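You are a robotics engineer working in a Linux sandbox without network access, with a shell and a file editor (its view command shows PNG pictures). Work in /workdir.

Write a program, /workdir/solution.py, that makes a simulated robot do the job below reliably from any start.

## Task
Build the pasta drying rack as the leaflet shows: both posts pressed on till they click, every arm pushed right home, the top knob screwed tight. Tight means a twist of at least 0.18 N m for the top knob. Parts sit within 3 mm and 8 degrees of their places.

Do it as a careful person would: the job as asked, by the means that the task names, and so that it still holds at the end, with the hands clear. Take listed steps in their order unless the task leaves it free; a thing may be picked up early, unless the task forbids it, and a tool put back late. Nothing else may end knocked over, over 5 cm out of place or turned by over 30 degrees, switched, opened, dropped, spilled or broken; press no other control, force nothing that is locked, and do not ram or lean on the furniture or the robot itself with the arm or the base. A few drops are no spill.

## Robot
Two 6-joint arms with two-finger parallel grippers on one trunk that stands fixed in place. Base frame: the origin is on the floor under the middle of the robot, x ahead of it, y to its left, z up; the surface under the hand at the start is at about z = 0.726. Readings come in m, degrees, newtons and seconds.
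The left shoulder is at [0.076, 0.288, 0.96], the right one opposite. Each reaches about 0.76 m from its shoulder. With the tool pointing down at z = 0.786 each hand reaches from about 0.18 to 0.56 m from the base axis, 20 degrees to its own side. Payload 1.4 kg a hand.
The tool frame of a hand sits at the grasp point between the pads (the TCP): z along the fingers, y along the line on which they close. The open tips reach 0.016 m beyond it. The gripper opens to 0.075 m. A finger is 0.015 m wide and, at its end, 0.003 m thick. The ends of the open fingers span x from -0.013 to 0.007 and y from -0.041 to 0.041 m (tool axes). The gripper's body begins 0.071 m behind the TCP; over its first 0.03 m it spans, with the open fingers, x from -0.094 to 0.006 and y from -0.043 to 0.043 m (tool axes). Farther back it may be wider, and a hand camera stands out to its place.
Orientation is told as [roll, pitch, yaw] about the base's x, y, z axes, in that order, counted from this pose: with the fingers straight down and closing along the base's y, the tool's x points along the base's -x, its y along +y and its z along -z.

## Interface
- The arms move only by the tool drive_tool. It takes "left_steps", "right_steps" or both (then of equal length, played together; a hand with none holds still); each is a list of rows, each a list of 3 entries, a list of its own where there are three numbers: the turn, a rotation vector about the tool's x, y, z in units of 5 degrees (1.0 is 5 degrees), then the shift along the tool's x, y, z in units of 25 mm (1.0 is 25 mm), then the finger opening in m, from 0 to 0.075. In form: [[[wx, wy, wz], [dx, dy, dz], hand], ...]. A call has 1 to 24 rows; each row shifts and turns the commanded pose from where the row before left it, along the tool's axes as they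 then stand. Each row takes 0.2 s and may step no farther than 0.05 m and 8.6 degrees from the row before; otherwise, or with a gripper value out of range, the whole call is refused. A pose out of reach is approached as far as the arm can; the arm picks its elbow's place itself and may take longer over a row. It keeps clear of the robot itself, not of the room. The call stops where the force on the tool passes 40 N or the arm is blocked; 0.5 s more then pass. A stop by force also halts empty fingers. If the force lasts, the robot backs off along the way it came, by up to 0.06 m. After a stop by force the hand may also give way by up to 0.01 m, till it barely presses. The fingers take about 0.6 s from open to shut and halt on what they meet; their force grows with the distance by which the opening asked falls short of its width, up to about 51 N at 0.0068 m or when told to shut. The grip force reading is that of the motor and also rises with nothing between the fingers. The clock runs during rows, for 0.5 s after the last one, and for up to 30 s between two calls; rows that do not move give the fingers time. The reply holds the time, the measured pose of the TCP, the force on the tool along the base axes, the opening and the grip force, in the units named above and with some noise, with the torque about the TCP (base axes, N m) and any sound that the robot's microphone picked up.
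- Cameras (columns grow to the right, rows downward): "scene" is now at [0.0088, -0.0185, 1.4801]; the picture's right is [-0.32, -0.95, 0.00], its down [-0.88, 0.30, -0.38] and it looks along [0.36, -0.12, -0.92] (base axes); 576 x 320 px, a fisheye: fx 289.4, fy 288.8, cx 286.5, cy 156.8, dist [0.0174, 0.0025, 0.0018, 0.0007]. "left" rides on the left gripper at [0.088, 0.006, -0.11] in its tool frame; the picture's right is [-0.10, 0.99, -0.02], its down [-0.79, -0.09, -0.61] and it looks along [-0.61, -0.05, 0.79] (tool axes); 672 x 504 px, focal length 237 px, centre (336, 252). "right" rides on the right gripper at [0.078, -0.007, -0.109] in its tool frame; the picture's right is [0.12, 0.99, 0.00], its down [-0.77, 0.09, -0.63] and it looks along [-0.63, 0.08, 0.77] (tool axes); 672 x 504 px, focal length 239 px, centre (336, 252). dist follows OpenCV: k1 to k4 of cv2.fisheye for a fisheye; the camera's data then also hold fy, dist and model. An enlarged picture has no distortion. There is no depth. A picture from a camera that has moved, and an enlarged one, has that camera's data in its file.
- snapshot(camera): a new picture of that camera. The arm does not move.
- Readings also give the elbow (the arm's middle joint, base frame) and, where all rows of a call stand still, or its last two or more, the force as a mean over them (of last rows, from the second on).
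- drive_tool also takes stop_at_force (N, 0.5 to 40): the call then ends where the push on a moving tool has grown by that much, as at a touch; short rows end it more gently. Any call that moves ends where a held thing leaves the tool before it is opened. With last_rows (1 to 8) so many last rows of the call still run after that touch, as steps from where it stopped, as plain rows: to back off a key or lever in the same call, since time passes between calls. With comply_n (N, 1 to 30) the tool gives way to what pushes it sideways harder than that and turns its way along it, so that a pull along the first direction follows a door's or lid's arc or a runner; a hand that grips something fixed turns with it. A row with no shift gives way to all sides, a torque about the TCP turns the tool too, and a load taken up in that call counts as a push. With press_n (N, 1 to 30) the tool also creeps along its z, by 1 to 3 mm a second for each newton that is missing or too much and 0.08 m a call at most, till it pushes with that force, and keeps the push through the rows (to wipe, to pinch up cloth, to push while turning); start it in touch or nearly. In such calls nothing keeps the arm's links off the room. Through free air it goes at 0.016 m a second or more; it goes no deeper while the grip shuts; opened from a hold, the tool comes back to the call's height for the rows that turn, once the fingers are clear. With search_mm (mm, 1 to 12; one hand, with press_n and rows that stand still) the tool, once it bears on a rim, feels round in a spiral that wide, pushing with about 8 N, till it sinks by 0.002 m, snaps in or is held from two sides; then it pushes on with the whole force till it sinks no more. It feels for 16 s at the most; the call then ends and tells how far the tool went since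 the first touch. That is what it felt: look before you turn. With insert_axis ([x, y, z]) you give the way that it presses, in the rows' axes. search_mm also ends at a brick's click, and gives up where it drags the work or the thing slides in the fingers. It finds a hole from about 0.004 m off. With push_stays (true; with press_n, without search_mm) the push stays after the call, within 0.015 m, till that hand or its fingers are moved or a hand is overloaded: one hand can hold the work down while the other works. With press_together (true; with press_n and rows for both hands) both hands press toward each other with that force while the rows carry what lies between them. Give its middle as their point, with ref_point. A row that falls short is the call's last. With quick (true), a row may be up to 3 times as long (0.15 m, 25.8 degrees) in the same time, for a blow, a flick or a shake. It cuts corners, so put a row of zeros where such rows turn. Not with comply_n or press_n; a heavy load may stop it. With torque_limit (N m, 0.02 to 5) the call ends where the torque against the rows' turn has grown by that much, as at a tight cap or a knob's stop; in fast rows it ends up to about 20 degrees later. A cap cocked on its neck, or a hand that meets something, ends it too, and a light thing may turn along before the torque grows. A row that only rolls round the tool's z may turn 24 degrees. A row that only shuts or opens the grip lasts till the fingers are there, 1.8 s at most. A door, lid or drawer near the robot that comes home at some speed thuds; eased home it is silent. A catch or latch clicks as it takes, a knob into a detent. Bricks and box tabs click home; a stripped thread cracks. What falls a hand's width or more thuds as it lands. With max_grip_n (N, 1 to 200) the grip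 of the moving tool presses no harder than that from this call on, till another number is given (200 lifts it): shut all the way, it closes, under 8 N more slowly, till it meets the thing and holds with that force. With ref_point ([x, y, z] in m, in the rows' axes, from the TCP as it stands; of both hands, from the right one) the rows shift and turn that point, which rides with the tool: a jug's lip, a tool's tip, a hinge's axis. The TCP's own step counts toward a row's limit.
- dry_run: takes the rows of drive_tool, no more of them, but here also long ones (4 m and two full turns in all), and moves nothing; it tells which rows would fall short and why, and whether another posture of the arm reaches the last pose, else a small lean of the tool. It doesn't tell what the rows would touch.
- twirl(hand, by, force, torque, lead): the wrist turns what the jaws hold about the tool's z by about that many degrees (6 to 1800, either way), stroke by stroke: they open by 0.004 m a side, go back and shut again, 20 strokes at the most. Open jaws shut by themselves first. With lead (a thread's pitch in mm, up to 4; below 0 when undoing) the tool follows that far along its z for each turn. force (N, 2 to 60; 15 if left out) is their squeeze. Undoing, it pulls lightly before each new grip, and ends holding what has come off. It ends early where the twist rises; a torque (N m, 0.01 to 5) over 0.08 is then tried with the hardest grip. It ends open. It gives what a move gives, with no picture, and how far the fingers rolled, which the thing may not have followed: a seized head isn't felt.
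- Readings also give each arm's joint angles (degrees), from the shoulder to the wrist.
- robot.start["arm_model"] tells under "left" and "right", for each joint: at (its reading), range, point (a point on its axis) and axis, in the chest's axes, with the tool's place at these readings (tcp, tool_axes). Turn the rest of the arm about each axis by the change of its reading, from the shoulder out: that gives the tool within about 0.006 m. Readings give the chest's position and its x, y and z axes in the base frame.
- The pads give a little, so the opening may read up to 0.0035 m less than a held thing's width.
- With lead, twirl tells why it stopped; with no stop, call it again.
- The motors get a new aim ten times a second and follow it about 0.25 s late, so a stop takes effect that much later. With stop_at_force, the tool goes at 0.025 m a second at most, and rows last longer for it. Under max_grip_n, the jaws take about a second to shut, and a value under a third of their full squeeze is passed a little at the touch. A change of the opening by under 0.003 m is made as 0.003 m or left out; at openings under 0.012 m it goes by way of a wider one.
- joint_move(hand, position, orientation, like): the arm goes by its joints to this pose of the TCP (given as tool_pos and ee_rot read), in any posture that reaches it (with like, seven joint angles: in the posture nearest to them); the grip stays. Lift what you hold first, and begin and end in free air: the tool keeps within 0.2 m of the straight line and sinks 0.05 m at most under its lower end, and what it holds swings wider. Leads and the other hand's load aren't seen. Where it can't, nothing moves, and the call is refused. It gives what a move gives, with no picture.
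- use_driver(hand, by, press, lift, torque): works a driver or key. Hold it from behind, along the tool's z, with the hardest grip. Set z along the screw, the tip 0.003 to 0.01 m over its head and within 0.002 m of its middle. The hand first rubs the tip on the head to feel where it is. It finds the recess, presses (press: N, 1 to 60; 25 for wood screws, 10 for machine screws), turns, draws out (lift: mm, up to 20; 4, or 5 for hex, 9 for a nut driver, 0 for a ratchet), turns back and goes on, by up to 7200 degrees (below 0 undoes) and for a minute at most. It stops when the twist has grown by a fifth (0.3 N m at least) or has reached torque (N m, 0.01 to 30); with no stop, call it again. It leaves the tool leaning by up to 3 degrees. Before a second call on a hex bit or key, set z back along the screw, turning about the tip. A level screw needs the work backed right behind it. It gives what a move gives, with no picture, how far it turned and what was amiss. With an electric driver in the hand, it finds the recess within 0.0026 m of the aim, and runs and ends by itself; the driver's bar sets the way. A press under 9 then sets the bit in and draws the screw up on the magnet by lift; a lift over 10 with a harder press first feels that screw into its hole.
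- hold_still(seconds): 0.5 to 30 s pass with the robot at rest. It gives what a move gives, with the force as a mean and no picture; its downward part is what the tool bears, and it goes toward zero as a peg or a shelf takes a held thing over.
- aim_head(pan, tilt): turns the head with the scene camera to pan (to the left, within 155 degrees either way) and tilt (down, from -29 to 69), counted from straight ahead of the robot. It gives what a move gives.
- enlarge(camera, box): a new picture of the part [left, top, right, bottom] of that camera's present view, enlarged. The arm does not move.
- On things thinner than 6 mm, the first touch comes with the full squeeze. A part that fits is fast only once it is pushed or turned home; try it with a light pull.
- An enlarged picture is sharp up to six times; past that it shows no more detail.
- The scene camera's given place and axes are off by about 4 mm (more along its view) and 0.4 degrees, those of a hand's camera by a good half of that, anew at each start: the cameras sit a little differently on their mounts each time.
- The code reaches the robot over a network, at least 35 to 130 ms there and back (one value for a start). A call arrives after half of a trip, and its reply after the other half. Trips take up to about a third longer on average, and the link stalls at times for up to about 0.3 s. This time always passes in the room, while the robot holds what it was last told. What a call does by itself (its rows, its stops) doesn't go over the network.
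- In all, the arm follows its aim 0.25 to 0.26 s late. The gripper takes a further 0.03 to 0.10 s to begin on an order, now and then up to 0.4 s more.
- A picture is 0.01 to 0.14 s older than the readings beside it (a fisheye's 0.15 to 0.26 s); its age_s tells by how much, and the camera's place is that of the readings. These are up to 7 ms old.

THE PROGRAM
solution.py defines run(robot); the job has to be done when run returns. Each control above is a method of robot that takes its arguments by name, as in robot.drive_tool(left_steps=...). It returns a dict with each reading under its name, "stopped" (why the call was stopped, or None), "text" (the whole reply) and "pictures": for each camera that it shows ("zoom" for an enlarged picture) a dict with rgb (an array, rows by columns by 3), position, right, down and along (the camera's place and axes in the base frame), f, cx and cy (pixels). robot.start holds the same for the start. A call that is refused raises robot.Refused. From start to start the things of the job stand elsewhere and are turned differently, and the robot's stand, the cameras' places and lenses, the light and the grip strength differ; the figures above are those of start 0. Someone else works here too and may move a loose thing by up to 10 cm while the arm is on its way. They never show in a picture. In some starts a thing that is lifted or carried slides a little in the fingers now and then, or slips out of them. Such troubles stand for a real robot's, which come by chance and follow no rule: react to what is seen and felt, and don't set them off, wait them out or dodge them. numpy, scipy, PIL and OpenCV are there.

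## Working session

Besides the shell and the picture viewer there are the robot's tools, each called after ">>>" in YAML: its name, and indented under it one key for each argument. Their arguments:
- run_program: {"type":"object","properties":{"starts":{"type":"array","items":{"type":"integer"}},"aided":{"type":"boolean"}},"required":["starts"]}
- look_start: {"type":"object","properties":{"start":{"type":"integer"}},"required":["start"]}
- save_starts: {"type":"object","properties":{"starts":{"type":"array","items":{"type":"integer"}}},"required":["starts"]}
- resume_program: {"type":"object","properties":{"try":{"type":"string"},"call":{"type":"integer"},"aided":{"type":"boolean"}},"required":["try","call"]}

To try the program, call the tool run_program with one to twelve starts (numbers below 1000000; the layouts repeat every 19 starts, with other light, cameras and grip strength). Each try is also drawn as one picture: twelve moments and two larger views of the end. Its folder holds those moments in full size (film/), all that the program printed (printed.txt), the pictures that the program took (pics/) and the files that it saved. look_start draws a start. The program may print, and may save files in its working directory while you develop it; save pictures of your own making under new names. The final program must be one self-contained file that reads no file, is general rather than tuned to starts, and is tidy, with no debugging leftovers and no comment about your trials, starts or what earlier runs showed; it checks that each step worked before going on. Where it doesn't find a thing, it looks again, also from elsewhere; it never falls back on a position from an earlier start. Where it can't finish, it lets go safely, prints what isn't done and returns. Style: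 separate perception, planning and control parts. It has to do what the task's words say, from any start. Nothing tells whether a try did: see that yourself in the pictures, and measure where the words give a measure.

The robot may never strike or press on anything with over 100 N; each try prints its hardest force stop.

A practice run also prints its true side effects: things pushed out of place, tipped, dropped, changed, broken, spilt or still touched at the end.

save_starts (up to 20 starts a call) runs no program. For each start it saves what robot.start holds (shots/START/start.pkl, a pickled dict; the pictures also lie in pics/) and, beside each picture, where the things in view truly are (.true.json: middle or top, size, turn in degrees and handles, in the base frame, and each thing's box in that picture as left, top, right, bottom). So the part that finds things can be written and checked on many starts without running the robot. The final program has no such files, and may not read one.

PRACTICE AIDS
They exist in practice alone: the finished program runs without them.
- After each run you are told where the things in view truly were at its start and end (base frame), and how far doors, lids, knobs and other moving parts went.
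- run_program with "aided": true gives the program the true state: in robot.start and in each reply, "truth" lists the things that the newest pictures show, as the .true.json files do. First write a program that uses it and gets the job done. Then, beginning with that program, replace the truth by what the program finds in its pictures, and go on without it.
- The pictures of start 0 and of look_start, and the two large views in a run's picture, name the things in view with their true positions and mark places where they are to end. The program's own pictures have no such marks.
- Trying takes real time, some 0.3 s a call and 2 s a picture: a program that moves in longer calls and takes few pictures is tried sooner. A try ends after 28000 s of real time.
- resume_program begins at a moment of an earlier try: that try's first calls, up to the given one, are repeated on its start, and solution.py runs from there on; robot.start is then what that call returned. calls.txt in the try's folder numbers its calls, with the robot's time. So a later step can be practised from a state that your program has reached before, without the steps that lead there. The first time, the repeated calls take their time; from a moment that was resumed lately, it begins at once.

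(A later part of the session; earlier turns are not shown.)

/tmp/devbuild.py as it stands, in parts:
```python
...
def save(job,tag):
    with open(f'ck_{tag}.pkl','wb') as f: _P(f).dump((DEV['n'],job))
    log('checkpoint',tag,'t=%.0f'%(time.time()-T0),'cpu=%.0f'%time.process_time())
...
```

>>> run_program:
  starts: [316,317,318,319,320,321,322,323,324,325,326,327]

```text
start 316: the program ran to its end; ended at 2288 s after 1311 calls; force stops 0; side effects: none; picture: runs/078_start316/film.png
truly, at the start (base frame, m): rack foot middle [0.315, 0.119, 0.757], turned 151.0 degrees; six-sided hub middle [0.462, 0.42, 0.753], turned 73.0 degrees; drying arm middle [0.322, 0.287, 0.755], turned 10.0 degrees; drying arm middle [0.315, 0.328, 0.755], turned -170.0 degrees; drying arm middle [0.308, 0.37, 0.755], turned -170.0 degrees; drying arm middle [0.301, 0.411, 0.755], turned -170.0 degrees; drying arm middle [0.294, 0.452, 0.755], turned -170.0 degrees; drying arm middle [0.287, 0.493, 0.755], turned -170.0 degrees; six-sided hub middle [0.602, -0.134, 0.749], turned 161.0 degrees; drying arm middle [0.374, -0.026, 0.755], turned 10.0 degrees; drying arm middle [0.381, -0.067, 0.755], turned -170.0 degrees; drying arm middle [0.388, -0.108, 0.755], turned -170.0 degrees; drying arm middle [0.395, -0.149, 0.755], turned -170.0 degrees; drying arm middle [0.402, -0.19, 0.755], turned -170.0 degrees; drying arm middle [0.409, -0.231, 0.755], turned -170.0 degrees; long post middle [0.471, 0.151, 0.754], turned 8.0 degrees
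truly, at the end (base frame, m): rack foot middle [0.338, 0.125, 0.757], turned 117.0 degrees; six-sided hub middle [0.338, 0.125, 0.922], turned -3.0 degrees; drying arm middle [0.425, 0.119, 0.927], turned -4.0 degrees; drying arm middle [0.376, 0.047, 0.926], turned 116.0 degrees; drying arm middle [0.29, 0.053, 0.926], turned 56.0 degrees; drying arm middle [0.259, 0.089, 0.992], turned 24.0 degrees; drying arm middle [0.329, 0.039, 0.992], turned 84.0 degrees; drying arm middle [0.409, 0.075, 0.992], turned -35.0 degrees; six-sided hub middle [0.338, 0.125, 0.987], turned -35.0 degrees; drying arm middle [0.252, 0.131, 0.926], turned -4.0 degrees; drying arm middle [0.3, 0.202, 0.926], turned 116.0 degrees; drying arm middle [0.387, 0.197, 0.927], turned 56.0 degrees; drying arm middle [0.417, 0.161, 0.992], turned 24.0 degrees; drying arm middle [0.347, 0.211, 0.992], turned 83.0 degrees; drying arm middle [0.269, 0.177, 0.992], turned 143.0 degrees; long post middle [0.338, 0.125, 0.853], turned 175.0 degrees
Setback: the short post can't be brought to its seat as it is held.
The rack is built: 2 posts clicked, every arm held a light pull, the knob took 0.44 N m, and no part stands over 1.4 mm proud of its seat.

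start 317: the program ran to its end; ended at 2161 s after 1324 calls; force stops 0; side effects: none; picture: runs/078_start317/film.png
truly, at the start (base frame, m): rack foot middle [0.434, 0.064, 0.744], turned 35.0 degrees; six-sided hub middle [0.642, 0.145, 0.737], turned -83.0 degrees; drying arm middle [0.451, 0.224, 0.742], turned 0.0 degrees; drying arm middle [0.451, 0.264, 0.742], turned -180.0 degrees; drying arm middle [0.457, 0.287, 0.742], turned -180.0 degrees; drying arm middle [0.45, 0.344, 0.742], turned -180.0 degrees; drying arm middle [0.45, 0.385, 0.742], turned -180.0 degrees; drying arm middle [0.45, 0.425, 0.742], turned -180.0 degrees; six-sided hub middle [0.647, -0.07, 0.736], turned -100.0 degrees; drying arm middle [0.451, -0.083, 0.742], turned -180.0 degrees; drying arm middle [0.451, -0.123, 0.742], turned -180.0 degrees; drying arm middle [0.451, -0.163, 0.742], turned -180.0 degrees; drying arm middle [0.451, -0.204, 0.742], turned -180.0 degrees; drying arm middle [0.451, -0.244, 0.742], turned -180.0 degrees; drying arm middle [0.451, -0.284, 0.742], turned -180.0 degrees; long post middle [0.571, 0.071, 0.741], turned -180.0 degrees
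truly, at the end (base frame, m): rack foot middle [0.378, 0.064, 0.744], turned -117.0 degrees; six-sided hub middle [0.379, 0.064, 0.903], turned 123.0 degrees; drying arm middle [0.424, -0.006, 0.908], turned 123.0 degrees; drying arm middle [0.342, -0.012, 0.908], turned -115.0 degrees; drying arm middle [0.295, 0.059, 0.908], turned -177.0 degrees; drying arm middle [0.307, 0.02, 0.971], turned -149.0 degrees; drying arm middle [0.305, 0.104, 0.971], turned 151.0 degrees; drying arm middle [0.376, 0.147, 0.971], turned 91.0 degrees; six-sided hub middle [0.379, 0.064, 0.966], turned 32.0 degrees; drying arm middle [0.334, 0.134, 0.908], turned 123.0 degrees; drying arm middle [0.416, 0.138, 0.908], turned 63.0 degrees; drying arm middle [0.462, 0.068, 0.908], turned 3.0 degrees; drying arm middle [0.45, 0.107, 0.971], turned 31.0 degrees; drying arm middle [0.452, 0.023, 0.971], turned -29.0 degrees; drying arm middle [0.38, -0.02, 0.971], turned -89.0 degrees; long post middle [0.378, 0.064, 0.837], turned -177.0 degrees
Setback: a pose was out of reach.
Setback: a hand can't be got clear.
Setback: a hand can't be got clear.
Setback: the hub has slipped.
The rack is built: 2 posts clicked, every arm held a light pull, the knob took 0.40 N m, and no part stands over 1.0 mm proud of its seat.

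start 318: the program ran to its end; ended at 2442 s after 1331 calls; force stops 0; side effects: none; picture: runs/078_start318/film.png
truly, at the start (base frame, m): rack foot middle [0.359, -0.046, 0.741], turned 94.0 degrees; six-sided hub middle [0.583, 0.257, 0.737], turned 61.0 degrees; drying arm middle [0.424, 0.144, 0.739], turned 168.0 degrees; drying arm middle [0.432, 0.184, 0.739], turned 168.0 degrees; drying arm middle [0.441, 0.224, 0.739], turned 168.0 degrees; drying arm middle [0.449, 0.263, 0.739], turned 168.0 degrees; drying arm middle [0.457, 0.303, 0.739], turned 168.0 degrees; drying arm middle [0.465, 0.343, 0.739], turned 168.0 degrees; six-sided hub middle [0.447, -0.404, 0.737], turned -61.0 degrees; drying arm middle [0.362, -0.158, 0.739], turned 168.0 degrees; drying arm middle [0.354, -0.198, 0.739], turned 168.0 degrees; drying arm middle [0.346, -0.237, 0.739], turned 168.0 degrees; drying arm middle [0.337, -0.277, 0.739], turned 168.0 degrees; drying arm middle [0.329, -0.317, 0.739], turned 168.0 degrees; drying arm middle [0.321, -0.356, 0.739], turned 168.0 degrees; long post middle [0.511, -0.031, 0.738], turned -12.0 degrees
truly, at the end (base frame, m): rack foot middle [0.33, 0.003, 0.741], turned 112.0 degrees; six-sided hub middle [0.33, 0.003, 0.901], turned -68.0 degrees; drying arm middle [0.362, -0.075, 0.906], turned -68.0 degrees; drying arm middle [0.279, -0.063, 0.906], turned -128.0 degrees; drying arm middle [0.247, 0.015, 0.906], turned 172.0 degrees; drying arm middle [0.253, -0.029, 0.97], turned -158.0 degrees; drying arm middle [0.263, 0.053, 0.97], turned 143.0 degrees; drying arm middle [0.339, 0.087, 0.97], turned 84.0 degrees; six-sided hub middle [0.33, 0.003, 0.965], turned 143.0 degrees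; drying arm middle [0.298, 0.081, 0.906], turned 112.0 degrees; drying arm middle [0.382, 0.07, 0.906], turned 52.0 degrees; drying arm middle [0.413, -0.008, 0.906], turned -8.0 degrees; drying arm middle [0.408, 0.036, 0.97], turned -157.0 degrees; drying arm middle [0.397, -0.047, 0.97], turned -37.0 degrees; drying arm middle [0.32, -0.08, 0.97], turned 83.0 degrees; long post middle [0.33, 0.003, 0.835], turned -66.0 degrees
Setback: the knob isn't where it was.
The rack is built: 2 posts clicked, every arm held a light pull, the knob took 0.44 N m, and no part stands over 0.9 mm proud of its seat.

start 319: the program ran to its end; ended at 2316 s after 1312 calls; force stops 0; side effects: none; picture: runs/078_start319/film.png
truly, at the start (base frame, m): rack foot middle [0.244, 0.078, 0.748], turned 105.0 degrees; six-sided hub middle [0.449, 0.412, 0.744], turned 90.0 degrees; drying arm middle [0.313, 0.211, 0.745], turned -168.0 degrees; drying arm middle [0.305, 0.251, 0.745], turned -168.0 degrees; drying arm middle [0.296, 0.292, 0.745], turned -168.0 degrees; drying arm middle [0.288, 0.333, 0.745], turned -168.0 degrees; drying arm middle [0.28, 0.373, 0.745], turned -168.0 degrees; drying arm middle [0.271, 0.414, 0.745], turned -168.0 degrees; six-sided hub middle [0.544, -0.215, 0.744], turned -53.0 degrees; drying arm middle [0.377, -0.098, 0.745], turned -168.0 degrees; drying arm middle [0.385, -0.139, 0.745], turned -168.0 degrees; drying arm middle [0.393, -0.179, 0.745], turned -168.0 degrees; drying arm middle [0.402, -0.22, 0.745], turned -168.0 degrees; drying arm middle [0.41, -0.26, 0.745], turned -168.0 degrees; drying arm middle [0.419, -0.301, 0.745], turned -168.0 degrees; long post middle [0.465, 0.095, 0.744], turned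 79.0 degrees
truly, at the end (base frame, m): rack foot middle [0.307, 0.035, 0.748], turned -84.0 degrees; six-sided hub middle [0.307, 0.035, 0.976], turned -54.0 degrees; drying arm middle [0.227, 0.067, 0.916], turned -22.0 degrees; drying arm middle [0.293, 0.12, 0.916], turned -81.0 degrees; drying arm middle [0.373, 0.089, 0.916], turned -141.0 degrees; drying arm middle [0.342, 0.113, 0.982], turned -115.0 degrees; drying arm middle [0.392, 0.044, 0.982], turned -174.0 degrees; drying arm middle [0.357, -0.035, 0.981], turned 126.0 degrees; six-sided hub middle [0.307, 0.035, 0.911], turned 99.0 degrees; drying arm middle [0.387, 0.005, 0.916], turned -21.0 degrees; drying arm middle [0.321, -0.05, 0.916], turned -81.0 degrees; drying arm middle [0.24, -0.019, 0.916], turned -141.0 degrees; drying arm middle [0.272, -0.043, 0.981], turned -114.0 degrees; drying arm middle [0.221, 0.026, 0.981], turned -174.0 degrees; drying arm middle [0.257, 0.105, 0.981], turned 126.0 degrees; long post middle [0.307, 0.035, 0.843], turned -24.0 degrees
Setback: a pose was out of reach.
The rack is built: 2 posts clicked, every arm held a light pull, the knob took 0.48 N m, and no part stands over 1.1 mm proud of its seat.

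start 320: the program ran to its end; ended at 2274 s after 1319 calls; force stops 0; side effects: none; picture: runs/078_start320/film.png
truly, at the start (base frame, m): rack foot middle [0.251, 0.048, 0.753], turned 20.0 degrees; six-sided hub middle [0.5, 0.338, 0.744], turned 176.0 degrees; drying arm middle [0.293, 0.197, 0.75], turned -170.0 degrees; drying arm middle [0.298, 0.248, 0.75], turned -179.0 degrees; drying arm middle [0.297, 0.289, 0.75], turned -179.0 degrees; drying arm middle [0.296, 0.33, 0.75], turned -179.0 degrees; drying arm middle [0.296, 0.371, 0.75], turned -179.0 degrees; drying arm middle [0.295, 0.413, 0.75], turned 1.0 degrees; six-sided hub middle [0.466, -0.195, 0.749], turned 63.0 degrees; drying arm middle [0.304, -0.108, 0.75], turned -179.0 degrees; drying arm middle [0.305, -0.149, 0.75], turned -179.0 degrees; drying arm middle [0.305, -0.19, 0.75], turned -179.0 degrees; drying arm middle [0.306, -0.232, 0.75], turned -179.0 degrees; drying arm middle [0.307, -0.273, 0.75], turned -179.0 degrees; drying arm middle [0.307, -0.314, 0.75], turned -179.0 degrees; long post middle [0.424, 0.051, 0.749], turned -179.0 degrees
truly, at the end (base frame, m): rack foot middle [0.306, 0.033, 0.753], turned 49.0 degrees; six-sided hub middle [0.306, 0.033, 0.981], turned 16.0 degrees; drying arm middle [0.222, 0.05, 0.921], turned -12.0 degrees; drying arm middle [0.25, -0.031, 0.921], turned 49.0 degrees; drying arm middle [0.334, -0.048, 0.921], turned 109.0 degrees; drying arm middle [0.286, -0.05, 0.986], turned 76.0 degrees; drying arm middle [0.368, -0.026, 0.986], turned 136.0 degrees; drying arm middle [0.388, 0.057, 0.986], turned 17.0 degrees; six-sided hub middle [0.306, 0.033, 0.916], turned -131.0 degrees; drying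 arm middle [0.39, 0.018, 0.921], turned -11.0 degrees; drying arm middle [0.361, 0.099, 0.921], turned -130.0 degrees; drying arm middle [0.278, 0.114, 0.921], turned -70.0 degrees; drying arm middle [0.326, 0.117, 0.986], turned -103.0 degrees; drying arm middle [0.244, 0.092, 0.986], turned -44.0 degrees; drying arm middle [0.224, 0.009, 0.986], turned 16.0 degrees; long post middle [0.306, 0.033, 0.848], turned -14.0 degrees
The rack is built: 2 posts clicked, every arm held a light pull, the knob took 0.39 N m, and no part stands over 1.9 mm proud of its seat.

start 321: the program ran to its end; ended at 2080 s after 1245 calls; force stops 0; side effects: none; picture: runs/078_start321/film.png
truly, at the start (base frame, m): rack foot middle [0.455, 0.075, 0.756], turned 80.0 degrees; six-sided hub middle [0.64, 0.253, 0.752], turned 39.0 degrees; drying arm middle [0.503, 0.167, 0.754], turned 174.0 degrees; drying arm middle [0.507, 0.205, 0.754], turned 174.0 degrees; drying arm middle [0.511, 0.244, 0.754], turned 174.0 degrees; drying arm middle [0.515, 0.283, 0.754], turned 174.0 degrees; drying arm middle [0.519, 0.322, 0.754], turned 174.0 degrees; drying arm middle [0.524, 0.361, 0.754], turned 174.0 degrees; six-sided hub middle [0.608, -0.201, 0.752], turned 22.0 degrees; drying arm middle [0.471, -0.13, 0.754], turned -6.0 degrees; drying arm middle [0.467, -0.169, 0.754], turned 174.0 degrees; drying arm middle [0.463, -0.208, 0.754], turned 174.0 degrees; drying arm middle [0.458, -0.247, 0.754], turned 174.0 degrees; drying arm middle [0.454, -0.286, 0.754], turned 174.0 degrees; drying arm middle [0.45, -0.325, 0.754], turned 174.0 degrees; long post middle [0.603, 0.006, 0.753], turned 174.0 degrees
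truly, at the end (base frame, m): rack foot middle [0.415, 0.012, 0.756], turned -91.0 degrees; six-sided hub middle [0.415, 0.012, 0.973], turned 117.0 degrees; drying arm middle [0.415, 0.093, 0.916], turned 90.0 degrees; drying arm middle [0.345, 0.053, 0.916], turned 149.0 degrees; drying arm middle [0.345, -0.028, 0.916], turned -151.0 degrees; drying arm middle [0.334, 0.016, 0.977], turned 177.0 degrees; drying arm middle [0.37, -0.055, 0.977], turned -124.0 degrees; drying arm middle [0.452, -0.06, 0.977], turned -63.0 degrees; six-sided hub middle [0.415, 0.012, 0.911], turned 30.0 degrees; drying arm middle [0.416, -0.069, 0.916], turned 90.0 degrees; drying arm middle [0.485, -0.029, 0.916], turned -31.0 degrees; drying arm middle [0.486, 0.053, 0.916], turned 30.0 degrees; drying arm middle [0.496, 0.007, 0.977], turned -4.0 degrees; drying arm middle [0.461, 0.079, 0.977], turned 56.0 degrees; drying arm middle [0.379, 0.085, 0.977], turned 116.0 degrees; long post middle [0.415, 0.012, 0.847], turned -92.0 degrees
Setback: stopped in row 7 (left hand): the held thing left the tool; the commanded pose is now the measured one.
The rack is built: 2 posts clicked, every arm held a light pull, the knob took 0.41 N m, and no part stands over 0.9 mm proud of its seat.

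start 322: the program ran to its end; ended at 2583 s after 1559 calls; force stops 0; side effects: none; picture: runs/078_start322/film.png
truly, at the start (base frame, m): rack foot middle [0.337, -0.034, 0.754], turned 89.0 degrees; six-sided hub middle [0.511, 0.241, 0.75], turned 101.0 degrees; drying arm middle [0.372, 0.103, 0.752], turned -171.0 degrees; drying arm middle [0.366, 0.143, 0.752], turned -171.0 degrees; drying arm middle [0.36, 0.184, 0.752], turned -171.0 degrees; drying arm middle [0.353, 0.225, 0.752], turned -171.0 degrees; drying arm middle [0.347, 0.265, 0.752], turned -171.0 degrees; drying arm middle [0.34, 0.306, 0.752], turned -171.0 degrees; six-sided hub middle [0.609, -0.294, 0.75], turned -68.0 degrees; drying arm middle [0.421, -0.207, 0.752], turned -171.0 degrees; drying arm middle [0.428, -0.247, 0.752], turned 10.0 degrees; drying arm middle [0.434, -0.288, 0.752], turned -171.0 degrees; drying arm middle [0.441, -0.329, 0.752], turned -171.0 degrees; drying arm middle [0.447, -0.369, 0.752], turned -171.0 degrees; drying arm middle [0.454, -0.41, 0.752], turned -171.0 degrees; long post middle [0.518, -0.033, 0.751], turned 8.0 degrees
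truly, at the end (base frame, m): rack foot middle [0.318, -0.054, 0.754], turned -174.0 degrees; six-sided hub middle [0.318, -0.054, 0.917], turned -170.0 degrees; drying arm middle [0.234, -0.069, 0.922], turned -170.0 degrees; drying arm middle [0.262, 0.01, 0.922], turned 131.0 degrees; drying arm middle [0.348, 0.026, 0.922], turned 70.0 degrees; drying arm middle [0.306, 0.03, 0.986], turned 98.0 degrees; drying arm middle [0.386, -0.002, 0.986], turned 38.0 degrees; drying arm middle [0.397, -0.086, 0.986], turned -22.0 degrees; six-sided hub middle [0.318, -0.054, 0.981], turned -22.0 degrees; drying arm middle [0.402, -0.039, 0.922], turned 10.0 degrees; drying arm middle [0.373, -0.119, 0.922], turned 130.0 degrees; drying arm middle [0.289, -0.135, 0.922], turned -110.0 degrees; drying arm middle [0.33, -0.139, 0.986], turned -82.0 degrees; drying arm middle [0.251, -0.106, 0.986], turned -142.0 degrees; drying arm middle [0.239, -0.022, 0.987], turned 158.0 degrees; long post middle [0.318, -0.054, 0.849], turned 8.0 degrees
Setback: the left hand can't get there.
Setback: the arm doesn't go in.
The rack is built: 2 posts clicked, every arm held a light pull, the knob took 0.47 N m, and no part stands over 1.1 mm proud of its seat.

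start 323: the program ran to its end; ended at 2318 s after 1278 calls; force stops 0; side effects: none; picture: runs/078_start323/film.png
truly, at the start (base frame, m): rack foot middle [0.36, -0.001, 0.751], turned -114.0 degrees; six-sided hub middle [0.606, -0.023, 0.743], turned -156.0 degrees; drying arm middle [0.446, 0.141, 0.749], turned 167.0 degrees; drying arm middle [0.455, 0.178, 0.749], turned 167.0 degrees; drying arm middle [0.464, 0.216, 0.749], turned 167.0 degrees; drying arm middle [0.473, 0.254, 0.749], turned 167.0 degrees; drying arm middle [0.482, 0.292, 0.749], turned 167.0 degrees; drying arm middle [0.491, 0.329, 0.749], turned 167.0 degrees; six-sided hub middle [0.503, -0.329, 0.747], turned -67.0 degrees; drying arm middle [0.377, -0.147, 0.749], turned 167.0 degrees; drying arm middle [0.368, -0.185, 0.749], turned 167.0 degrees; drying arm middle [0.359, -0.222, 0.749], turned 167.0 degrees; drying arm middle [0.35, -0.26, 0.749], turned 167.0 degrees; drying arm middle [0.341, -0.298, 0.749], turned 167.0 degrees; drying arm middle [0.332, -0.336, 0.749], turned 167.0 degrees; long post middle [0.524, -0.03, 0.748], turned 167.0 degrees
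truly, at the end (base frame, m): rack foot middle [0.348, 0.003, 0.751], turned -96.0 degrees; six-sided hub middle [0.348, 0.003, 0.904], turned -32.0 degrees; drying arm middle [0.351, 0.084, 0.909], turned 88.0 degrees; drying arm middle [0.28, 0.045, 0.909], turned 148.0 degrees; drying arm middle [0.278, -0.035, 0.909], turned -152.0 degrees; drying arm middle [0.268, 0.012, 0.97], turned 174.0 degrees; drying arm middle [0.302, -0.062, 0.97], turned -125.0 degrees; drying arm middle [0.381, -0.07, 0.97], turned -66.0 degrees; six-sided hub middle [0.348, 0.003, 0.965], turned 114.0 degrees; drying arm middle [0.346, -0.077, 0.909], turned -91.0 degrees; drying arm middle [0.417, -0.039, 0.909], turned -32.0 degrees; drying arm middle [0.42, 0.041, 0.909], turned 28.0 degrees; drying arm middle [0.428, -0.006, 0.97], turned -6.0 degrees; drying arm middle [0.396, 0.068, 0.97], turned 54.0 degrees; drying arm middle [0.316, 0.077, 0.97], turned -66.0 degrees; long post middle [0.348, 0.003, 0.84], turned -95.0 degrees
Setback: the short post isn't where it was.
The rack is built: 2 posts clicked, every arm held a light pull, the knob took 0.42 N m, and no part stands over 0.9 mm proud of its seat.

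start 324: the program ran to its end; ended at 2292 s after 1277 calls; force stops 0; side effects: none; picture: runs/078_start324/film.png
truly, at the start (base frame, m): rack foot middle [0.348, -0.105, 0.759], turned 73.0 degrees; six-sided hub middle [0.53, -0.269, 0.751], turned -111.0 degrees; drying arm middle [0.398, -0.022, 0.757], turned 163.0 degrees; drying arm middle [0.409, 0.016, 0.757], turned 163.0 degrees; drying arm middle [0.421, 0.053, 0.757], turned 163.0 degrees; drying arm middle [0.432, 0.091, 0.757], turned -16.0 degrees; drying arm middle [0.443, 0.129, 0.757], turned 163.0 degrees; drying arm middle [0.454, 0.166, 0.757], turned 163.0 degrees; six-sided hub middle [0.42, -0.497, 0.755], turned -42.0 degrees; drying arm middle [0.313, -0.308, 0.757], turned 163.0 degrees; drying arm middle [0.302, -0.346, 0.757], turned 163.0 degrees; drying arm middle [0.296, -0.37, 0.757], turned 163.0 degrees; drying arm middle [0.279, -0.421, 0.757], turned 163.0 degrees; drying arm middle [0.268, -0.459, 0.757], turned -16.0 degrees; drying arm middle [0.257, -0.496, 0.757], turned 163.0 degrees; long post middle [0.468, -0.198, 0.756], turned -16.0 degrees
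truly, at the end (base frame, m): rack foot middle [0.321, -0.137, 0.759], turned 43.0 degrees; six-sided hub middle [0.321, -0.137, 0.914], turned -74.0 degrees; drying arm middle [0.299, -0.058, 0.919], turned 106.0 degrees; drying arm middle [0.242, -0.117, 0.919], turned 166.0 degrees; drying arm middle [0.264, -0.195, 0.919], turned -134.0 degrees; drying arm middle [0.242, -0.155, 0.981], turned 13.0 degrees; drying arm middle [0.297, -0.214, 0.981], turned -107.0 degrees; drying arm middle [0.376, -0.196, 0.981], turned -47.0 degrees; six-sided hub middle [0.321, -0.136, 0.976], turned -167.0 degrees; drying arm middle [0.344, -0.215, 0.919], turned 106.0 degrees; drying arm middle [0.4, -0.157, 0.919], turned 166.0 degrees; drying arm middle [0.378, -0.078, 0.919], turned -134.0 degrees; drying arm middle [0.401, -0.119, 0.981], turned -168.0 degrees; drying arm middle [0.345, -0.059, 0.981], turned 73.0 degrees; drying arm middle [0.266, -0.076, 0.981], turned 132.0 degrees; long post middle [0.321, -0.137, 0.85], turned 103.0 degrees
The rack is built: 2 posts clicked, every arm held a light pull, the knob took 0.34 N m, and no part stands over 1.1 mm proud of its seat.

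start 325: the program ran to its end; ended at 2275 s after 1352 calls; force stops 0; side effects: none; picture: runs/078_start325/film.png
truly, at the start (base frame, m): rack foot middle [0.304, 0.129, 0.752], turned -24.0 degrees; six-sided hub middle [0.389, 0.441, 0.748], turned -113.0 degrees; drying arm middle [0.287, 0.302, 0.75], turned -161.0 degrees; drying arm middle [0.274, 0.339, 0.75], turned -161.0 degrees; drying arm middle [0.262, 0.377, 0.75], turned -161.0 degrees; drying arm middle [0.249, 0.414, 0.75], turned -161.0 degrees; drying arm middle [0.236, 0.451, 0.75], turned -161.0 degrees; drying arm middle [0.223, 0.488, 0.75], turned -161.0 degrees; six-sided hub middle [0.552, -0.066, 0.748], turned 59.0 degrees; drying arm middle [0.385, 0.02, 0.75], turned -161.0 degrees; drying arm middle [0.397, -0.017, 0.75], turned -161.0 degrees; drying arm middle [0.41, -0.055, 0.75], turned -161.0 degrees; drying arm middle [0.423, -0.092, 0.75], turned -161.0 degrees; drying arm middle [0.447, -0.125, 0.75], turned 19.0 degrees; drying arm middle [0.449, -0.166, 0.75], turned -161.0 degrees; long post middle [0.446, 0.199, 0.749], turned 19.0 degrees
truly, at the end (base frame, m): rack foot middle [0.318, 0.15, 0.752], turned -168.0 degrees; six-sided hub middle [0.318, 0.15, 0.907], turned 69.0 degrees; drying arm middle [0.399, 0.161, 0.912], turned -173.0 degrees; drying arm middle [0.349, 0.226, 0.912], turned -113.0 degrees; drying arm middle [0.268, 0.215, 0.912], turned -52.0 degrees; drying arm middle [0.308, 0.231, 0.974], turned -84.0 degrees; drying arm middle [0.383, 0.199, 0.974], turned -143.0 degrees; drying arm middle [0.392, 0.118, 0.974], turned 156.0 degrees; six-sided hub middle [0.318, 0.15, 0.969], turned 158.0 degrees; drying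 arm middle [0.237, 0.139, 0.912], turned -172.0 degrees; drying arm middle [0.287, 0.075, 0.912], turned -113.0 degrees; drying arm middle [0.368, 0.086, 0.912], turned -53.0 degrees; drying arm middle [0.327, 0.069, 0.974], turned -84.0 degrees; drying arm middle [0.253, 0.101, 0.974], turned 37.0 degrees; drying arm middle [0.243, 0.183, 0.974], turned 156.0 degrees; long post middle [0.318, 0.15, 0.843], turned -171.0 degrees
Setback: the arm has slipped.
Setback: a pose was out of reach.
Setback: a pose was out of reach.
The rack is built: 2 posts clicked, every arm held a light pull, the knob took 0.44 N m, and no part stands over 2.6 mm proud of its seat.

start 326: the program ran to its end; ended at 2425 s after 1381 calls; force stops 0; side effects: none; picture: runs/078_start326/film.png
truly, at the start (base frame, m): rack foot middle [0.268, -0.024, 0.756], turned 29.0 degrees; six-sided hub middle [0.564, 0.165, 0.752], turned 67.0 degrees; drying arm middle [0.37, 0.075, 0.754], turned 166.0 degrees; drying arm middle [0.392, 0.112, 0.754], turned 166.0 degrees; drying arm middle [0.39, 0.155, 0.754], turned 166.0 degrees; drying arm middle [0.4, 0.195, 0.754], turned 166.0 degrees; drying arm middle [0.41, 0.235, 0.754], turned 165.0 degrees; drying arm middle [0.42, 0.276, 0.754], turned -14.0 degrees; six-sided hub middle [0.452, -0.411, 0.748], turned -8.0 degrees; drying arm middle [0.293, -0.231, 0.754], turned 166.0 degrees; drying arm middle [0.283, -0.272, 0.754], turned 166.0 degrees; drying arm middle [0.273, -0.312, 0.754], turned 166.0 degrees; drying arm middle [0.262, -0.352, 0.754], turned 166.0 degrees; drying arm middle [0.252, -0.392, 0.754], turned 166.0 degrees; drying arm middle [0.242, -0.432, 0.754], turned 166.0 degrees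; long post middle [0.452, -0.108, 0.752], turned 166.0 degrees
truly, at the end (base frame, m): rack foot middle [0.325, -0.062, 0.756], turned -106.0 degrees; six-sided hub middle [0.325, -0.062, 0.919], turned -163.0 degrees; drying arm middle [0.305, -0.146, 0.924], turned -103.0 degrees; drying arm middle [0.243, -0.088, 0.924], turned -162.0 degrees; drying arm middle [0.262, -0.003, 0.924], turned 137.0 degrees; drying arm middle [0.24, -0.044, 0.99], turned 168.0 degrees; drying arm middle [0.298, 0.02, 0.99], turned 108.0 degrees; drying arm middle [0.382, 0.002, 0.99], turned -132.0 degrees; six-sided hub middle [0.325, -0.062, 0.985], turned 108.0 degrees; drying arm middle [0.345, 0.022, 0.924], turned -103.0 degrees; drying arm middle [0.407, -0.036, 0.924], turned -162.0 degrees; drying arm middle [0.388, -0.12, 0.924], turned 138.0 degrees; drying arm middle [0.408, -0.081, 0.99], turned 168.0 degrees; drying arm middle [0.351, -0.144, 0.99], turned 108.0 degrees; drying arm middle [0.267, -0.126, 0.99], turned 48.0 degrees; long post middle [0.325, -0.062, 0.851], turned 77.0 degrees
Setback: a pose was out of reach.
Setback: stopped in row 10 (left hand): the held thing left the tool; the commanded pose is now the measured one.
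The rack is built: 2 posts clicked, every arm held a light pull, the knob took 0.45 N m, and no part stands over 1.2 mm proud of its seat.

start 327: the program ran to its end; ended at 2139 s after 1321 calls; force stops 0; side effects: none; picture: runs/078_start327/film.png
truly, at the start (base frame, m): rack foot middle [0.251, -0.113, 0.756], turned 86.0 degrees; six-sided hub middle [0.502, 0.149, 0.752], turned 141.0 degrees; drying arm middle [0.329, 0.032, 0.754], turned 170.0 degrees; drying arm middle [0.347, 0.069, 0.754], turned 170.0 degrees; drying arm middle [0.339, 0.095, 0.754], turned 170.0 degrees; drying arm middle [0.35, 0.149, 0.754], turned 170.0 degrees; drying arm middle [0.358, 0.187, 0.754], turned 170.0 degrees; drying arm middle [0.365, 0.226, 0.754], turned 170.0 degrees; six-sided hub middle [0.404, -0.467, 0.752], turned -119.0 degrees; drying arm middle [0.274, -0.264, 0.754], turned 170.0 degrees; drying arm middle [0.267, -0.303, 0.754], turned 170.0 degrees; drying arm middle [0.26, -0.342, 0.754], turned -11.0 degrees; drying arm middle [0.253, -0.381, 0.754], turned 170.0 degrees; drying arm middle [0.245, -0.42, 0.754], turned 170.0 degrees; drying arm middle [0.238, -0.458, 0.754], turned 170.0 degrees; long post middle [0.418, -0.137, 0.753], turned 169.0 degrees
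truly, at the end (base frame, m): rack foot middle [0.314, -0.104, 0.756], turned 144.0 degrees; six-sided hub middle [0.314, -0.104, 0.912], turned 147.0 degrees; drying arm middle [0.245, -0.059, 0.917], turned 147.0 degrees; drying arm middle [0.317, -0.022, 0.917], turned 88.0 degrees; drying arm middle [0.386, -0.066, 0.917], turned 28.0 degrees; drying arm middle [0.36, -0.036, 0.979], turned 56.0 degrees; drying arm middle [0.396, -0.109, 0.979], turned -3.0 degrees; drying arm middle [0.35, -0.178, 0.979], turned -64.0 degrees; six-sided hub middle [0.314, -0.104, 0.974], turned -4.0 degrees; drying arm middle [0.383, -0.149, 0.917], turned 147.0 degrees; drying arm middle [0.309, -0.186, 0.917], turned 87.0 degrees; drying arm middle [0.241, -0.141, 0.917], turned -153.0 degrees; drying arm middle [0.267, -0.171, 0.979], turned 55.0 degrees; drying arm middle [0.232, -0.098, 0.979], turned -4.0 degrees; drying arm middle [0.279, -0.03, 0.979], turned -65.0 degrees; long post middle [0.314, -0.104, 0.847], turned 145.0 degrees
The rack is built: 2 posts clicked, every arm held a light pull, the knob took 0.33 N m, and no part stands over 1.6 mm proud of its seat.
```

```bash
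cd /workdir; ls runs/078_start325 runs/078_start325/film; cat dev/tr.py; head -c 600 dev/truth057.txt
```

```text
runs/078_start325:
calls.txt
film
film.png
pics
printed.txt
solution.py

runs/078_start325/film:
00_0s.png
01_89s.png
02_138s.png
03_225s.png
04_356s.png
05_556s.png
06_771s.png
07_1059s.png
08_1332s.png
09_1645s.png
10_1931s.png
11_2275s.png
import numpy as np,sys
for l in open(sys.argv[1]):
    n,r=l.split('|'); it=[x.split() for x in r.split(';')]
    H=np.array([x[1:] for x in it if x[0]=='H'],float); A=np.array([x for x in it if x[0]!='H'],float); out=[]
    for h in H[np.argsort(H[:,2])]:
        a=A[np.abs(A[:,2]-h[2]-.006)<.02]; d=(a[:,:3]-h[:3])*1000
        k=np.round((np.degrees(np.arctan2(d[:,1],d[:,0]))-h[3])/60); w=np.radians(h[3]+60*k)
        lat=-d[:,0]*np.sin(w)+d[:,1]*np.cos(w); rad=d[:,0]*np.cos(w)+d[:,1]*np.sin(w); ang=(a[:,3]-h[3]+30)%60-30
        out.append('lat '+' '.join('%4.1f'%v for v in lat)+' ang '+' '.join('%2.0f'%v for v in ang)+' r %.1f-%.1f'%(rad.min(),rad.max()))
    print(n,' | '.join(out))
285 | H .341 .011 .904 -29 ; H .341 .011 .965 117 ; .34 .091 .909 90; .271 .051 .909 150; .271 -.03 .909 -150; .26 .016 .971 176; .296 -.057 .971 -124; .375 -.062 .97 -65; .341 -.07 .909 -90; .41 -.029 .91 -30; .41 .051 .91 30; .421 .004 .97 -5; .385 .078 .97 56; .305 .083 .971 -64
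286 | H .32 -.135 .914 63; H .321 -.135 .976 93; .284 -.208 .92 -117; .239 -.14 .919 -176; .275 -.067 .92 124; .248 -.098 .981 -27; .317 -.054 .982 93; .39 -.092 .982 32; .356 -.062 .919 -116; .402 -.13 .92 -177; .365 -.203 .92 123; .393 -.173 .981 152; .325 -.216 .981 -87; .25 -.176 .981 -150
287 | H .321 .149 .907
```

View /workdir/runs/078_start325/film.png

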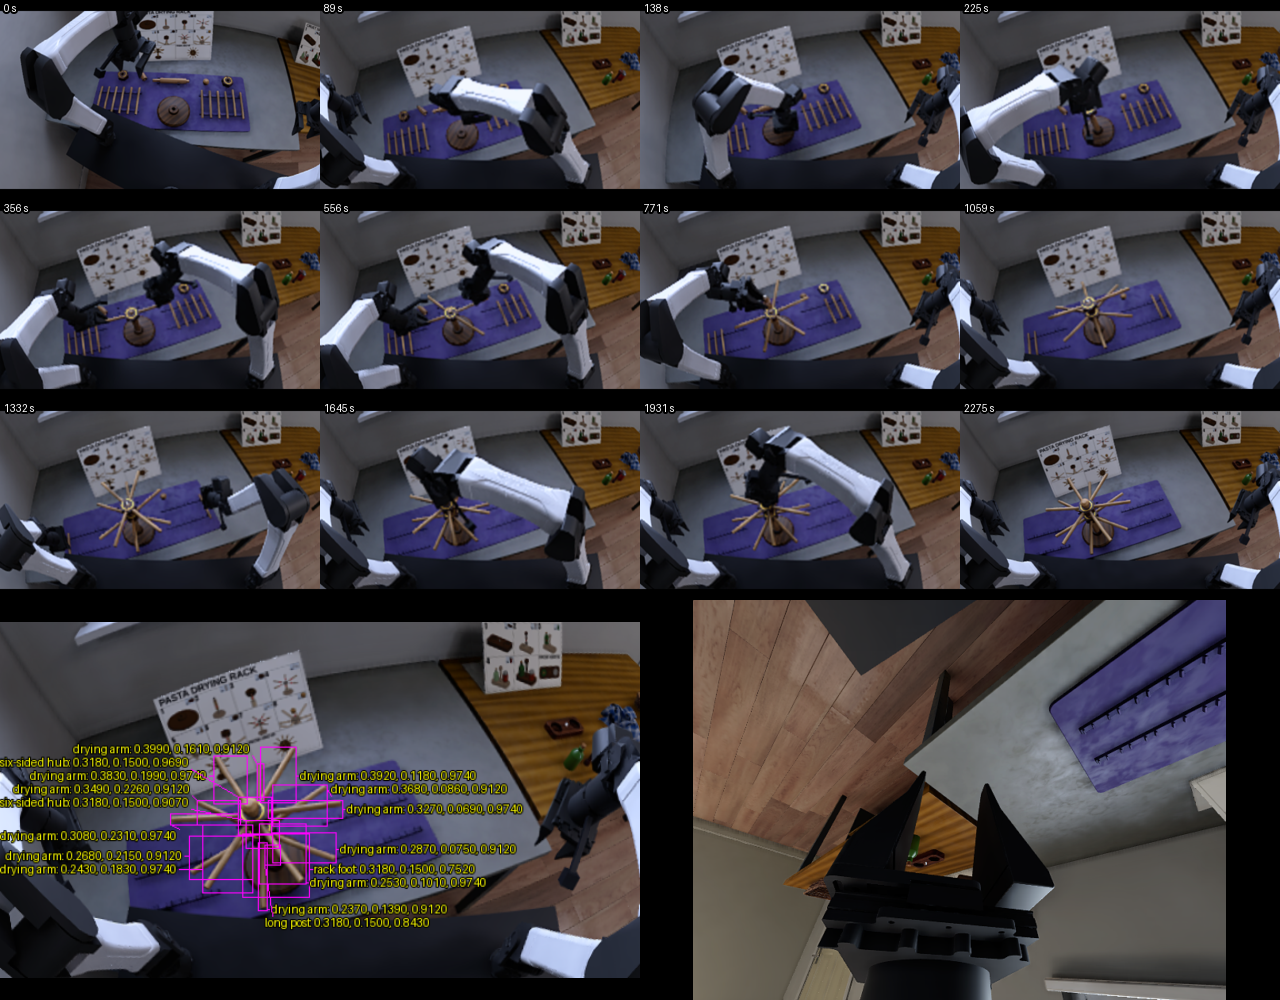

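```bash
cd /workdir && cmp solution.py /tmp/solution_run078.py && echo SAME && python -m py_compile solution.py && echo COMPILES && wc solution.py && echo '--- imports' && grep -nE '^\s*(import|from) ' solution.py && echo '--- file access / debug / truth' && grep -nEi 'open\(|np\.load|np\.save|pickle|imwrite|imread|\.save\(|truth|debug|TODO|FIXME|trial|start [0-9]|earlier run' solution.py; echo '--- prints' && grep -n 'print(' solution.py; echo '--- dirs'; ls
```

```text
SAME
COMPILES
  2813  18030 145116 solution.py
--- imports
9:import contextlib
10:import itertools
11:import re
13:import cv2
14:import numpy as np
15:from scipy.linalg import block_diag
16:from scipy.optimize import least_squares
17:from scipy.spatial import ConvexHull
18:from scipy.spatial.transform import Rotation
--- file access / debug / truth
--- prints
2805:                print(f"Setback: {trouble}.")
2813:    print(job.report())
--- dirs
__pycache__
dev
pics
runs
shots
solution.py
src
start0
view
worlds
```

```bash
cd /workdir && ls -d */ | head -30; d=$(find . -maxdepth 2 -type d -name '*078*' | sort); echo "$d"; for x in $d; do ls $x | head -20; break; done
```

```text
__pycache__/
dev/
pics/
runs/
shots/
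src/
start0/
view/
worlds/
./runs/078_start316
./runs/078_start317
./runs/078_start318
./runs/078_start319
./runs/078_start320
./runs/078_start321
./runs/078_start322
./runs/078_start323
./runs/078_start324
./runs/078_start325
./runs/078_start326
./runs/078_start327
calls.txt
film
film.png
pics
printed.txt
solution.py
```

```bash
cd /workdir && for s in $(seq 316 327); do echo "== $s"; cat runs/078_start$s/printed.txt | cut -c1-260; done; ls runs/078_start316/film; python -c "
from PIL import Image
print(Image.open('runs/078_start316/film.png').size)"; cat dev/tr.py
```

```text
== 316
Setback: the short post can't be brought to its seat as it is held.
The rack is built: 2 posts clicked, every arm held a light pull, the knob took 0.44 N m, and no part stands over 1.4 mm proud of its seat.
== 317
Setback: a pose was out of reach.
Setback: a hand can't be got clear.
Setback: a hand can't be got clear.
Setback: the hub has slipped.
The rack is built: 2 posts clicked, every arm held a light pull, the knob took 0.40 N m, and no part stands over 1.0 mm proud of its seat.
== 318
Setback: the knob isn't where it was.
The rack is built: 2 posts clicked, every arm held a light pull, the knob took 0.44 N m, and no part stands over 0.9 mm proud of its seat.
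== 319
Setback: a pose was out of reach.
The rack is built: 2 posts clicked, every arm held a light pull, the knob took 0.48 N m, and no part stands over 1.1 mm proud of its seat.
== 320
The rack is built: 2 posts clicked, every arm held a light pull, the knob took 0.39 N m, and no part stands over 1.9 mm proud of its seat.
== 321
Setback: stopped in row 7 (left hand): the held thing left the tool; the commanded pose is now the measured one.
The rack is built: 2 posts clicked, every arm held a light pull, the knob took 0.41 N m, and no part stands over 0.9 mm proud of its seat.
== 322
Setback: the left hand can't get there.
Setback: the arm doesn't go in.
The rack is built: 2 posts clicked, every arm held a light pull, the knob took 0.47 N m, and no part stands over 1.1 mm proud of its seat.
== 323
Setback: the short post isn't where it was.
The rack is built: 2 posts clicked, every arm held a light pull, the knob took 0.42 N m, and no part stands over 0.9 mm proud of its seat.
== 324
The rack is built: 2 posts clicked, every arm held a light pull, the knob took 0.34 N m, and no part stands over 1.1 mm proud of its seat.
== 325
Setback: the arm has slipped.
Setback: a pose was out of reach.
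Setback: a pose was out of reach.
The rack is built: 2 posts clicked, every arm held a light pull, the knob took 0.44 N m, and no part stands over 2.6 mm proud of its seat.
== 326
Setback: a pose was out of reach.
Setback: stopped in row 10 (left hand): the held thing left the tool; the commanded pose is now the measured one.
The rack is built: 2 posts clicked, every arm held a light pull, the knob took 0.45 N m, and no part stands over 1.2 mm proud of its seat.
== 327
The rack is built: 2 posts clicked, every arm held a light pull, the knob took 0.33 N m, and no part stands over 1.6 mm proud of its seat.
00_0s.png
01_74s.png
02_129s.png
03_230s.png
04_352s.png
05_538s.png
06_795s.png
07_980s.png
08_1210s.png
09_1571s.png
10_1934s.png
11_2288s.png
(1280, 1000)
import numpy as np,sys
for l in open(sys.argv[1]):
    n,r=l.split('|'); it=[x.split() for x in r.split(';')]
    H=np.array([x[1:] for x in it if x[0]=='H'],float); A=np.array([x for x in it if x[0]!='H'],float); out=[]
    for h in H[np.argsort(H[:,2])]:
        a=A[np.abs(A[:,2]-h[2]-.006)<.02]; d=(a[:,:3]-h[:3])*1000
        k=np.round((np.degrees(np.arctan2(d[:,1],d[:,0]))-h[3])/60); w=np.radians(h[3]+60*k)
        lat=-d[:,0]*np.sin(w)+d[:,1]*np.cos(w); rad=d[:,0]*np.cos(w)+d[:,1]*np.sin(w); ang=(a[:,3]-h[3]+30)%60-30
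        out.append('lat '+' '.join('%4.1f'%v for v in lat)+' ang '+' '.join('%2.0f'%v for v in ang)+' r %.1f-%.1f'%(rad.min(),rad.max()))
    print(n,' | '.join(out))
```

```bash
cd /workdir && sed -n 1,30p solution.py && echo ... && sed -n 2690,2813p solution.py
```

```text
"""Builds the pasta drying rack: foot, long post, hub, six arms, short post, hub, six arms, knob.

Perception finds each part by fitting the edges of its model to the pictures of the head and the hands.
Planning chooses grasps and routes in the world that perception keeps.
Control drives the soft arms there, and pushes and twists by winding up their joints.
The job takes the leaflet's steps in order, checks each, and takes stock anew after any trouble.
"""

import contextlib
import itertools
import re

import cv2
import numpy as np
from scipy.linalg import block_diag
from scipy.optimize import least_squares
from scipy.spatial import ConvexHull
from scipy.spatial.transform import Rotation

# ======================================================================================
# Geometry: poses are 4 x 4 matrices, lengths are metres, angles are radians
# ======================================================================================

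MM = 0.001
DEG = np.pi / 180
X, Y, Z = np.eye(3)
HANDS = ("left", "right")


def unit(v):
...
                self.skills.rest(self.world.other(hand))
                self.skills.pick(holds[hand])
        return [self.skills.present(hand, hub, errand) for hand, errand in errands.items()]

    def pair(self, hub, first):
        """Pushes arms into two opposite holes at once, so that each hand bears the push of the other."""
        world, skills = self.world, self.skills
        self.face(hub, first)
        errands, started, seats = {}, {}, {}
        for hand, hole in zip(world.hands, (first, (first + 3) % 6)):
            seats[hand] = world.kit.seats("arm", "hub")[hole]
            if world.arm_in(hub, hole):
                started[world.arm_in(hub, hole)] = [hand]
            else:
                errands[hand] = Errand.onto(hub, "arm", [seats[hand] @ turn(2, spin * DEG) for spin in (0, -10, 10)], [hand])
        mates = self.fetch_arms(hub, errands)
        for mate in mates:
            skills.enter(mate)
        mates += skills.regrasp(started)
        for mate in mates:
            mate.seat = seats[mate.hand]
        skills.deepen_holds(mates)
        fast = skills.drive_home(mates, hard=not errands)
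        skills.gauge(*mates)
        for mate in mates:
            mate.part.home = fast and mate.part.offset[2] < skills.HOME

    def fill(self, hub):
        """Gives a hub its six arms."""
        world = self.world
        for _ in range(7):
            arms = [world.arm_in(hub, hole) for hole in range(6)]
            holes = [hole for hole in range(6) if not all(arm and arm.home for arm in arms[hole % 3::3])]
            if not holes:
                return
            if len(world.rack) == 3:
                self.clear_site()
            self.pair(hub, min(holes, key=lambda k: angle_between((hub.world @ world.kit.mouth(k))[:3, 2], self.site[:3, 1])))
        raise Trouble("an arm doesn't go home")

    def build(self):
        self.place_foot()
        post = self.stack("long post", self.world.foot)
        self.fill(self.stack("hub", post))
        stub = self.stack("short post", post)
        self.fill(self.stack("hub", stub))
        self.stack("knob", stub)

    def search(self):
        """Looks for parts that are missing: with the head turned, and then from the hands."""
        world, eyes = self.world, self.eyes
        if eyes.missing():
            for pan in (30, -30):
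                eyes.aim(pan)
                eyes.complete(Survey(world, eyes.tiles()))
            eyes.aim(0)
        for hand in world.hands:
            for joints in self.planner.lookouts(hand, 4) if eyes.missing() and not hand.held else ():
                self.control.travel(hand, joints)
                view = eyes.sight(hand)
                if view:
                    eyes.complete(Survey(world, view[:1]))
            self.skills.rest(hand)

    def withdraw(self, keep=False):
        """Lets go and takes the hands out of the way; one that is stuck tries again after the other. Tells whether that worked.

        With keep, a hand may hold on to a drying arm.
        """
        busy = [hand for hand in self.world.hands if hand.held or not self.skills.resting(hand)]
        for hand in busy * 3:
                if hand in busy:
                    self.control.relax(*busy)
                    self.skills.free(hand, keep and hand.held is not None and hand.held.kind == "arm")
                    self.skills.rest(hand)
                    busy.remove(hand)
        return not busy

    def recover(self, keep):
        """Gets the hands clear and finds out how things stand."""
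        self.planner.failed += self.skills.latest
        self.skills.latest = []
        self.eyes.find_rack(self.eyes.tiles())
        if not self.withdraw(keep):
            raise Trouble("a hand can't be got clear")
        self.eyes.resurvey()
        self.search()

    def undone(self):
        counts = {kind: count - sum(p.kind == kind and p.home for p in self.world.parts) for kind, count in Kit.COUNT.items()}
        return ", ".join(f"{count} x {kind}" for kind, count in counts.items() if count and kind != "foot")

    def report(self):
        """What was found on the finished rack, or else what is still to do."""
        if self.undone():
            return f"Not done, still to be fitted: {self.undone()}."
        seated = [part for part in self.world.rack if part.parent]
        clicks = sum(part.clicked for part in seated if part.kind.endswith("post"))
        proud = max(part.offset[2] for part in seated)
        return (f"The rack is built: {clicks} posts clicked, every arm held a light pull, "
                f"the knob took {self.skills.twist:.2f} N m, and no part stands over {proud / MM:.1f} mm proud of its seat.")

    def work(self):
        """Builds the rack, taking stock after each trouble. Gives up when troubles go on without any headway."""
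        setbacks, before = 0, None
        while setbacks < 7:
            try:
                if self.site is None:
                    self.prepare()
                elif setbacks:
                    self.recover(setbacks == 1)
                self.build()
                return
            except Exception as trouble:
                print(f"Setback: {trouble}.")
                setbacks, before = 1 + setbacks * (self.undone() == before), self.undone()


def run(robot):
    job = Job(robot)
    job.work()
    job.withdraw()
    print(job.report())
```

```bash
cd /workdir && python - <<'E'
from PIL import Image, ImageDraw
import numpy as np
im=np.array(Image.open('runs/078_start316/film.png').convert('RGB'))
print(im.shape)
for k in range(4):
    sheet=Image.new('RGB',(1280,3*460))
    for j in range(3):
        s=316+3*k+j
        c=Image.open(f'runs/078_start{s}/film.png').convert('RGB').crop((0,540,1280,1000))
        ImageDraw.Draw(c).text((600,5),f'START {s}',fill=(255,0,0))
        sheet.paste(c,(0,460*j))
    sheet.save(f'view/ends078_{k}.png')
E
```

```text
(1000, 1280, 3)
```

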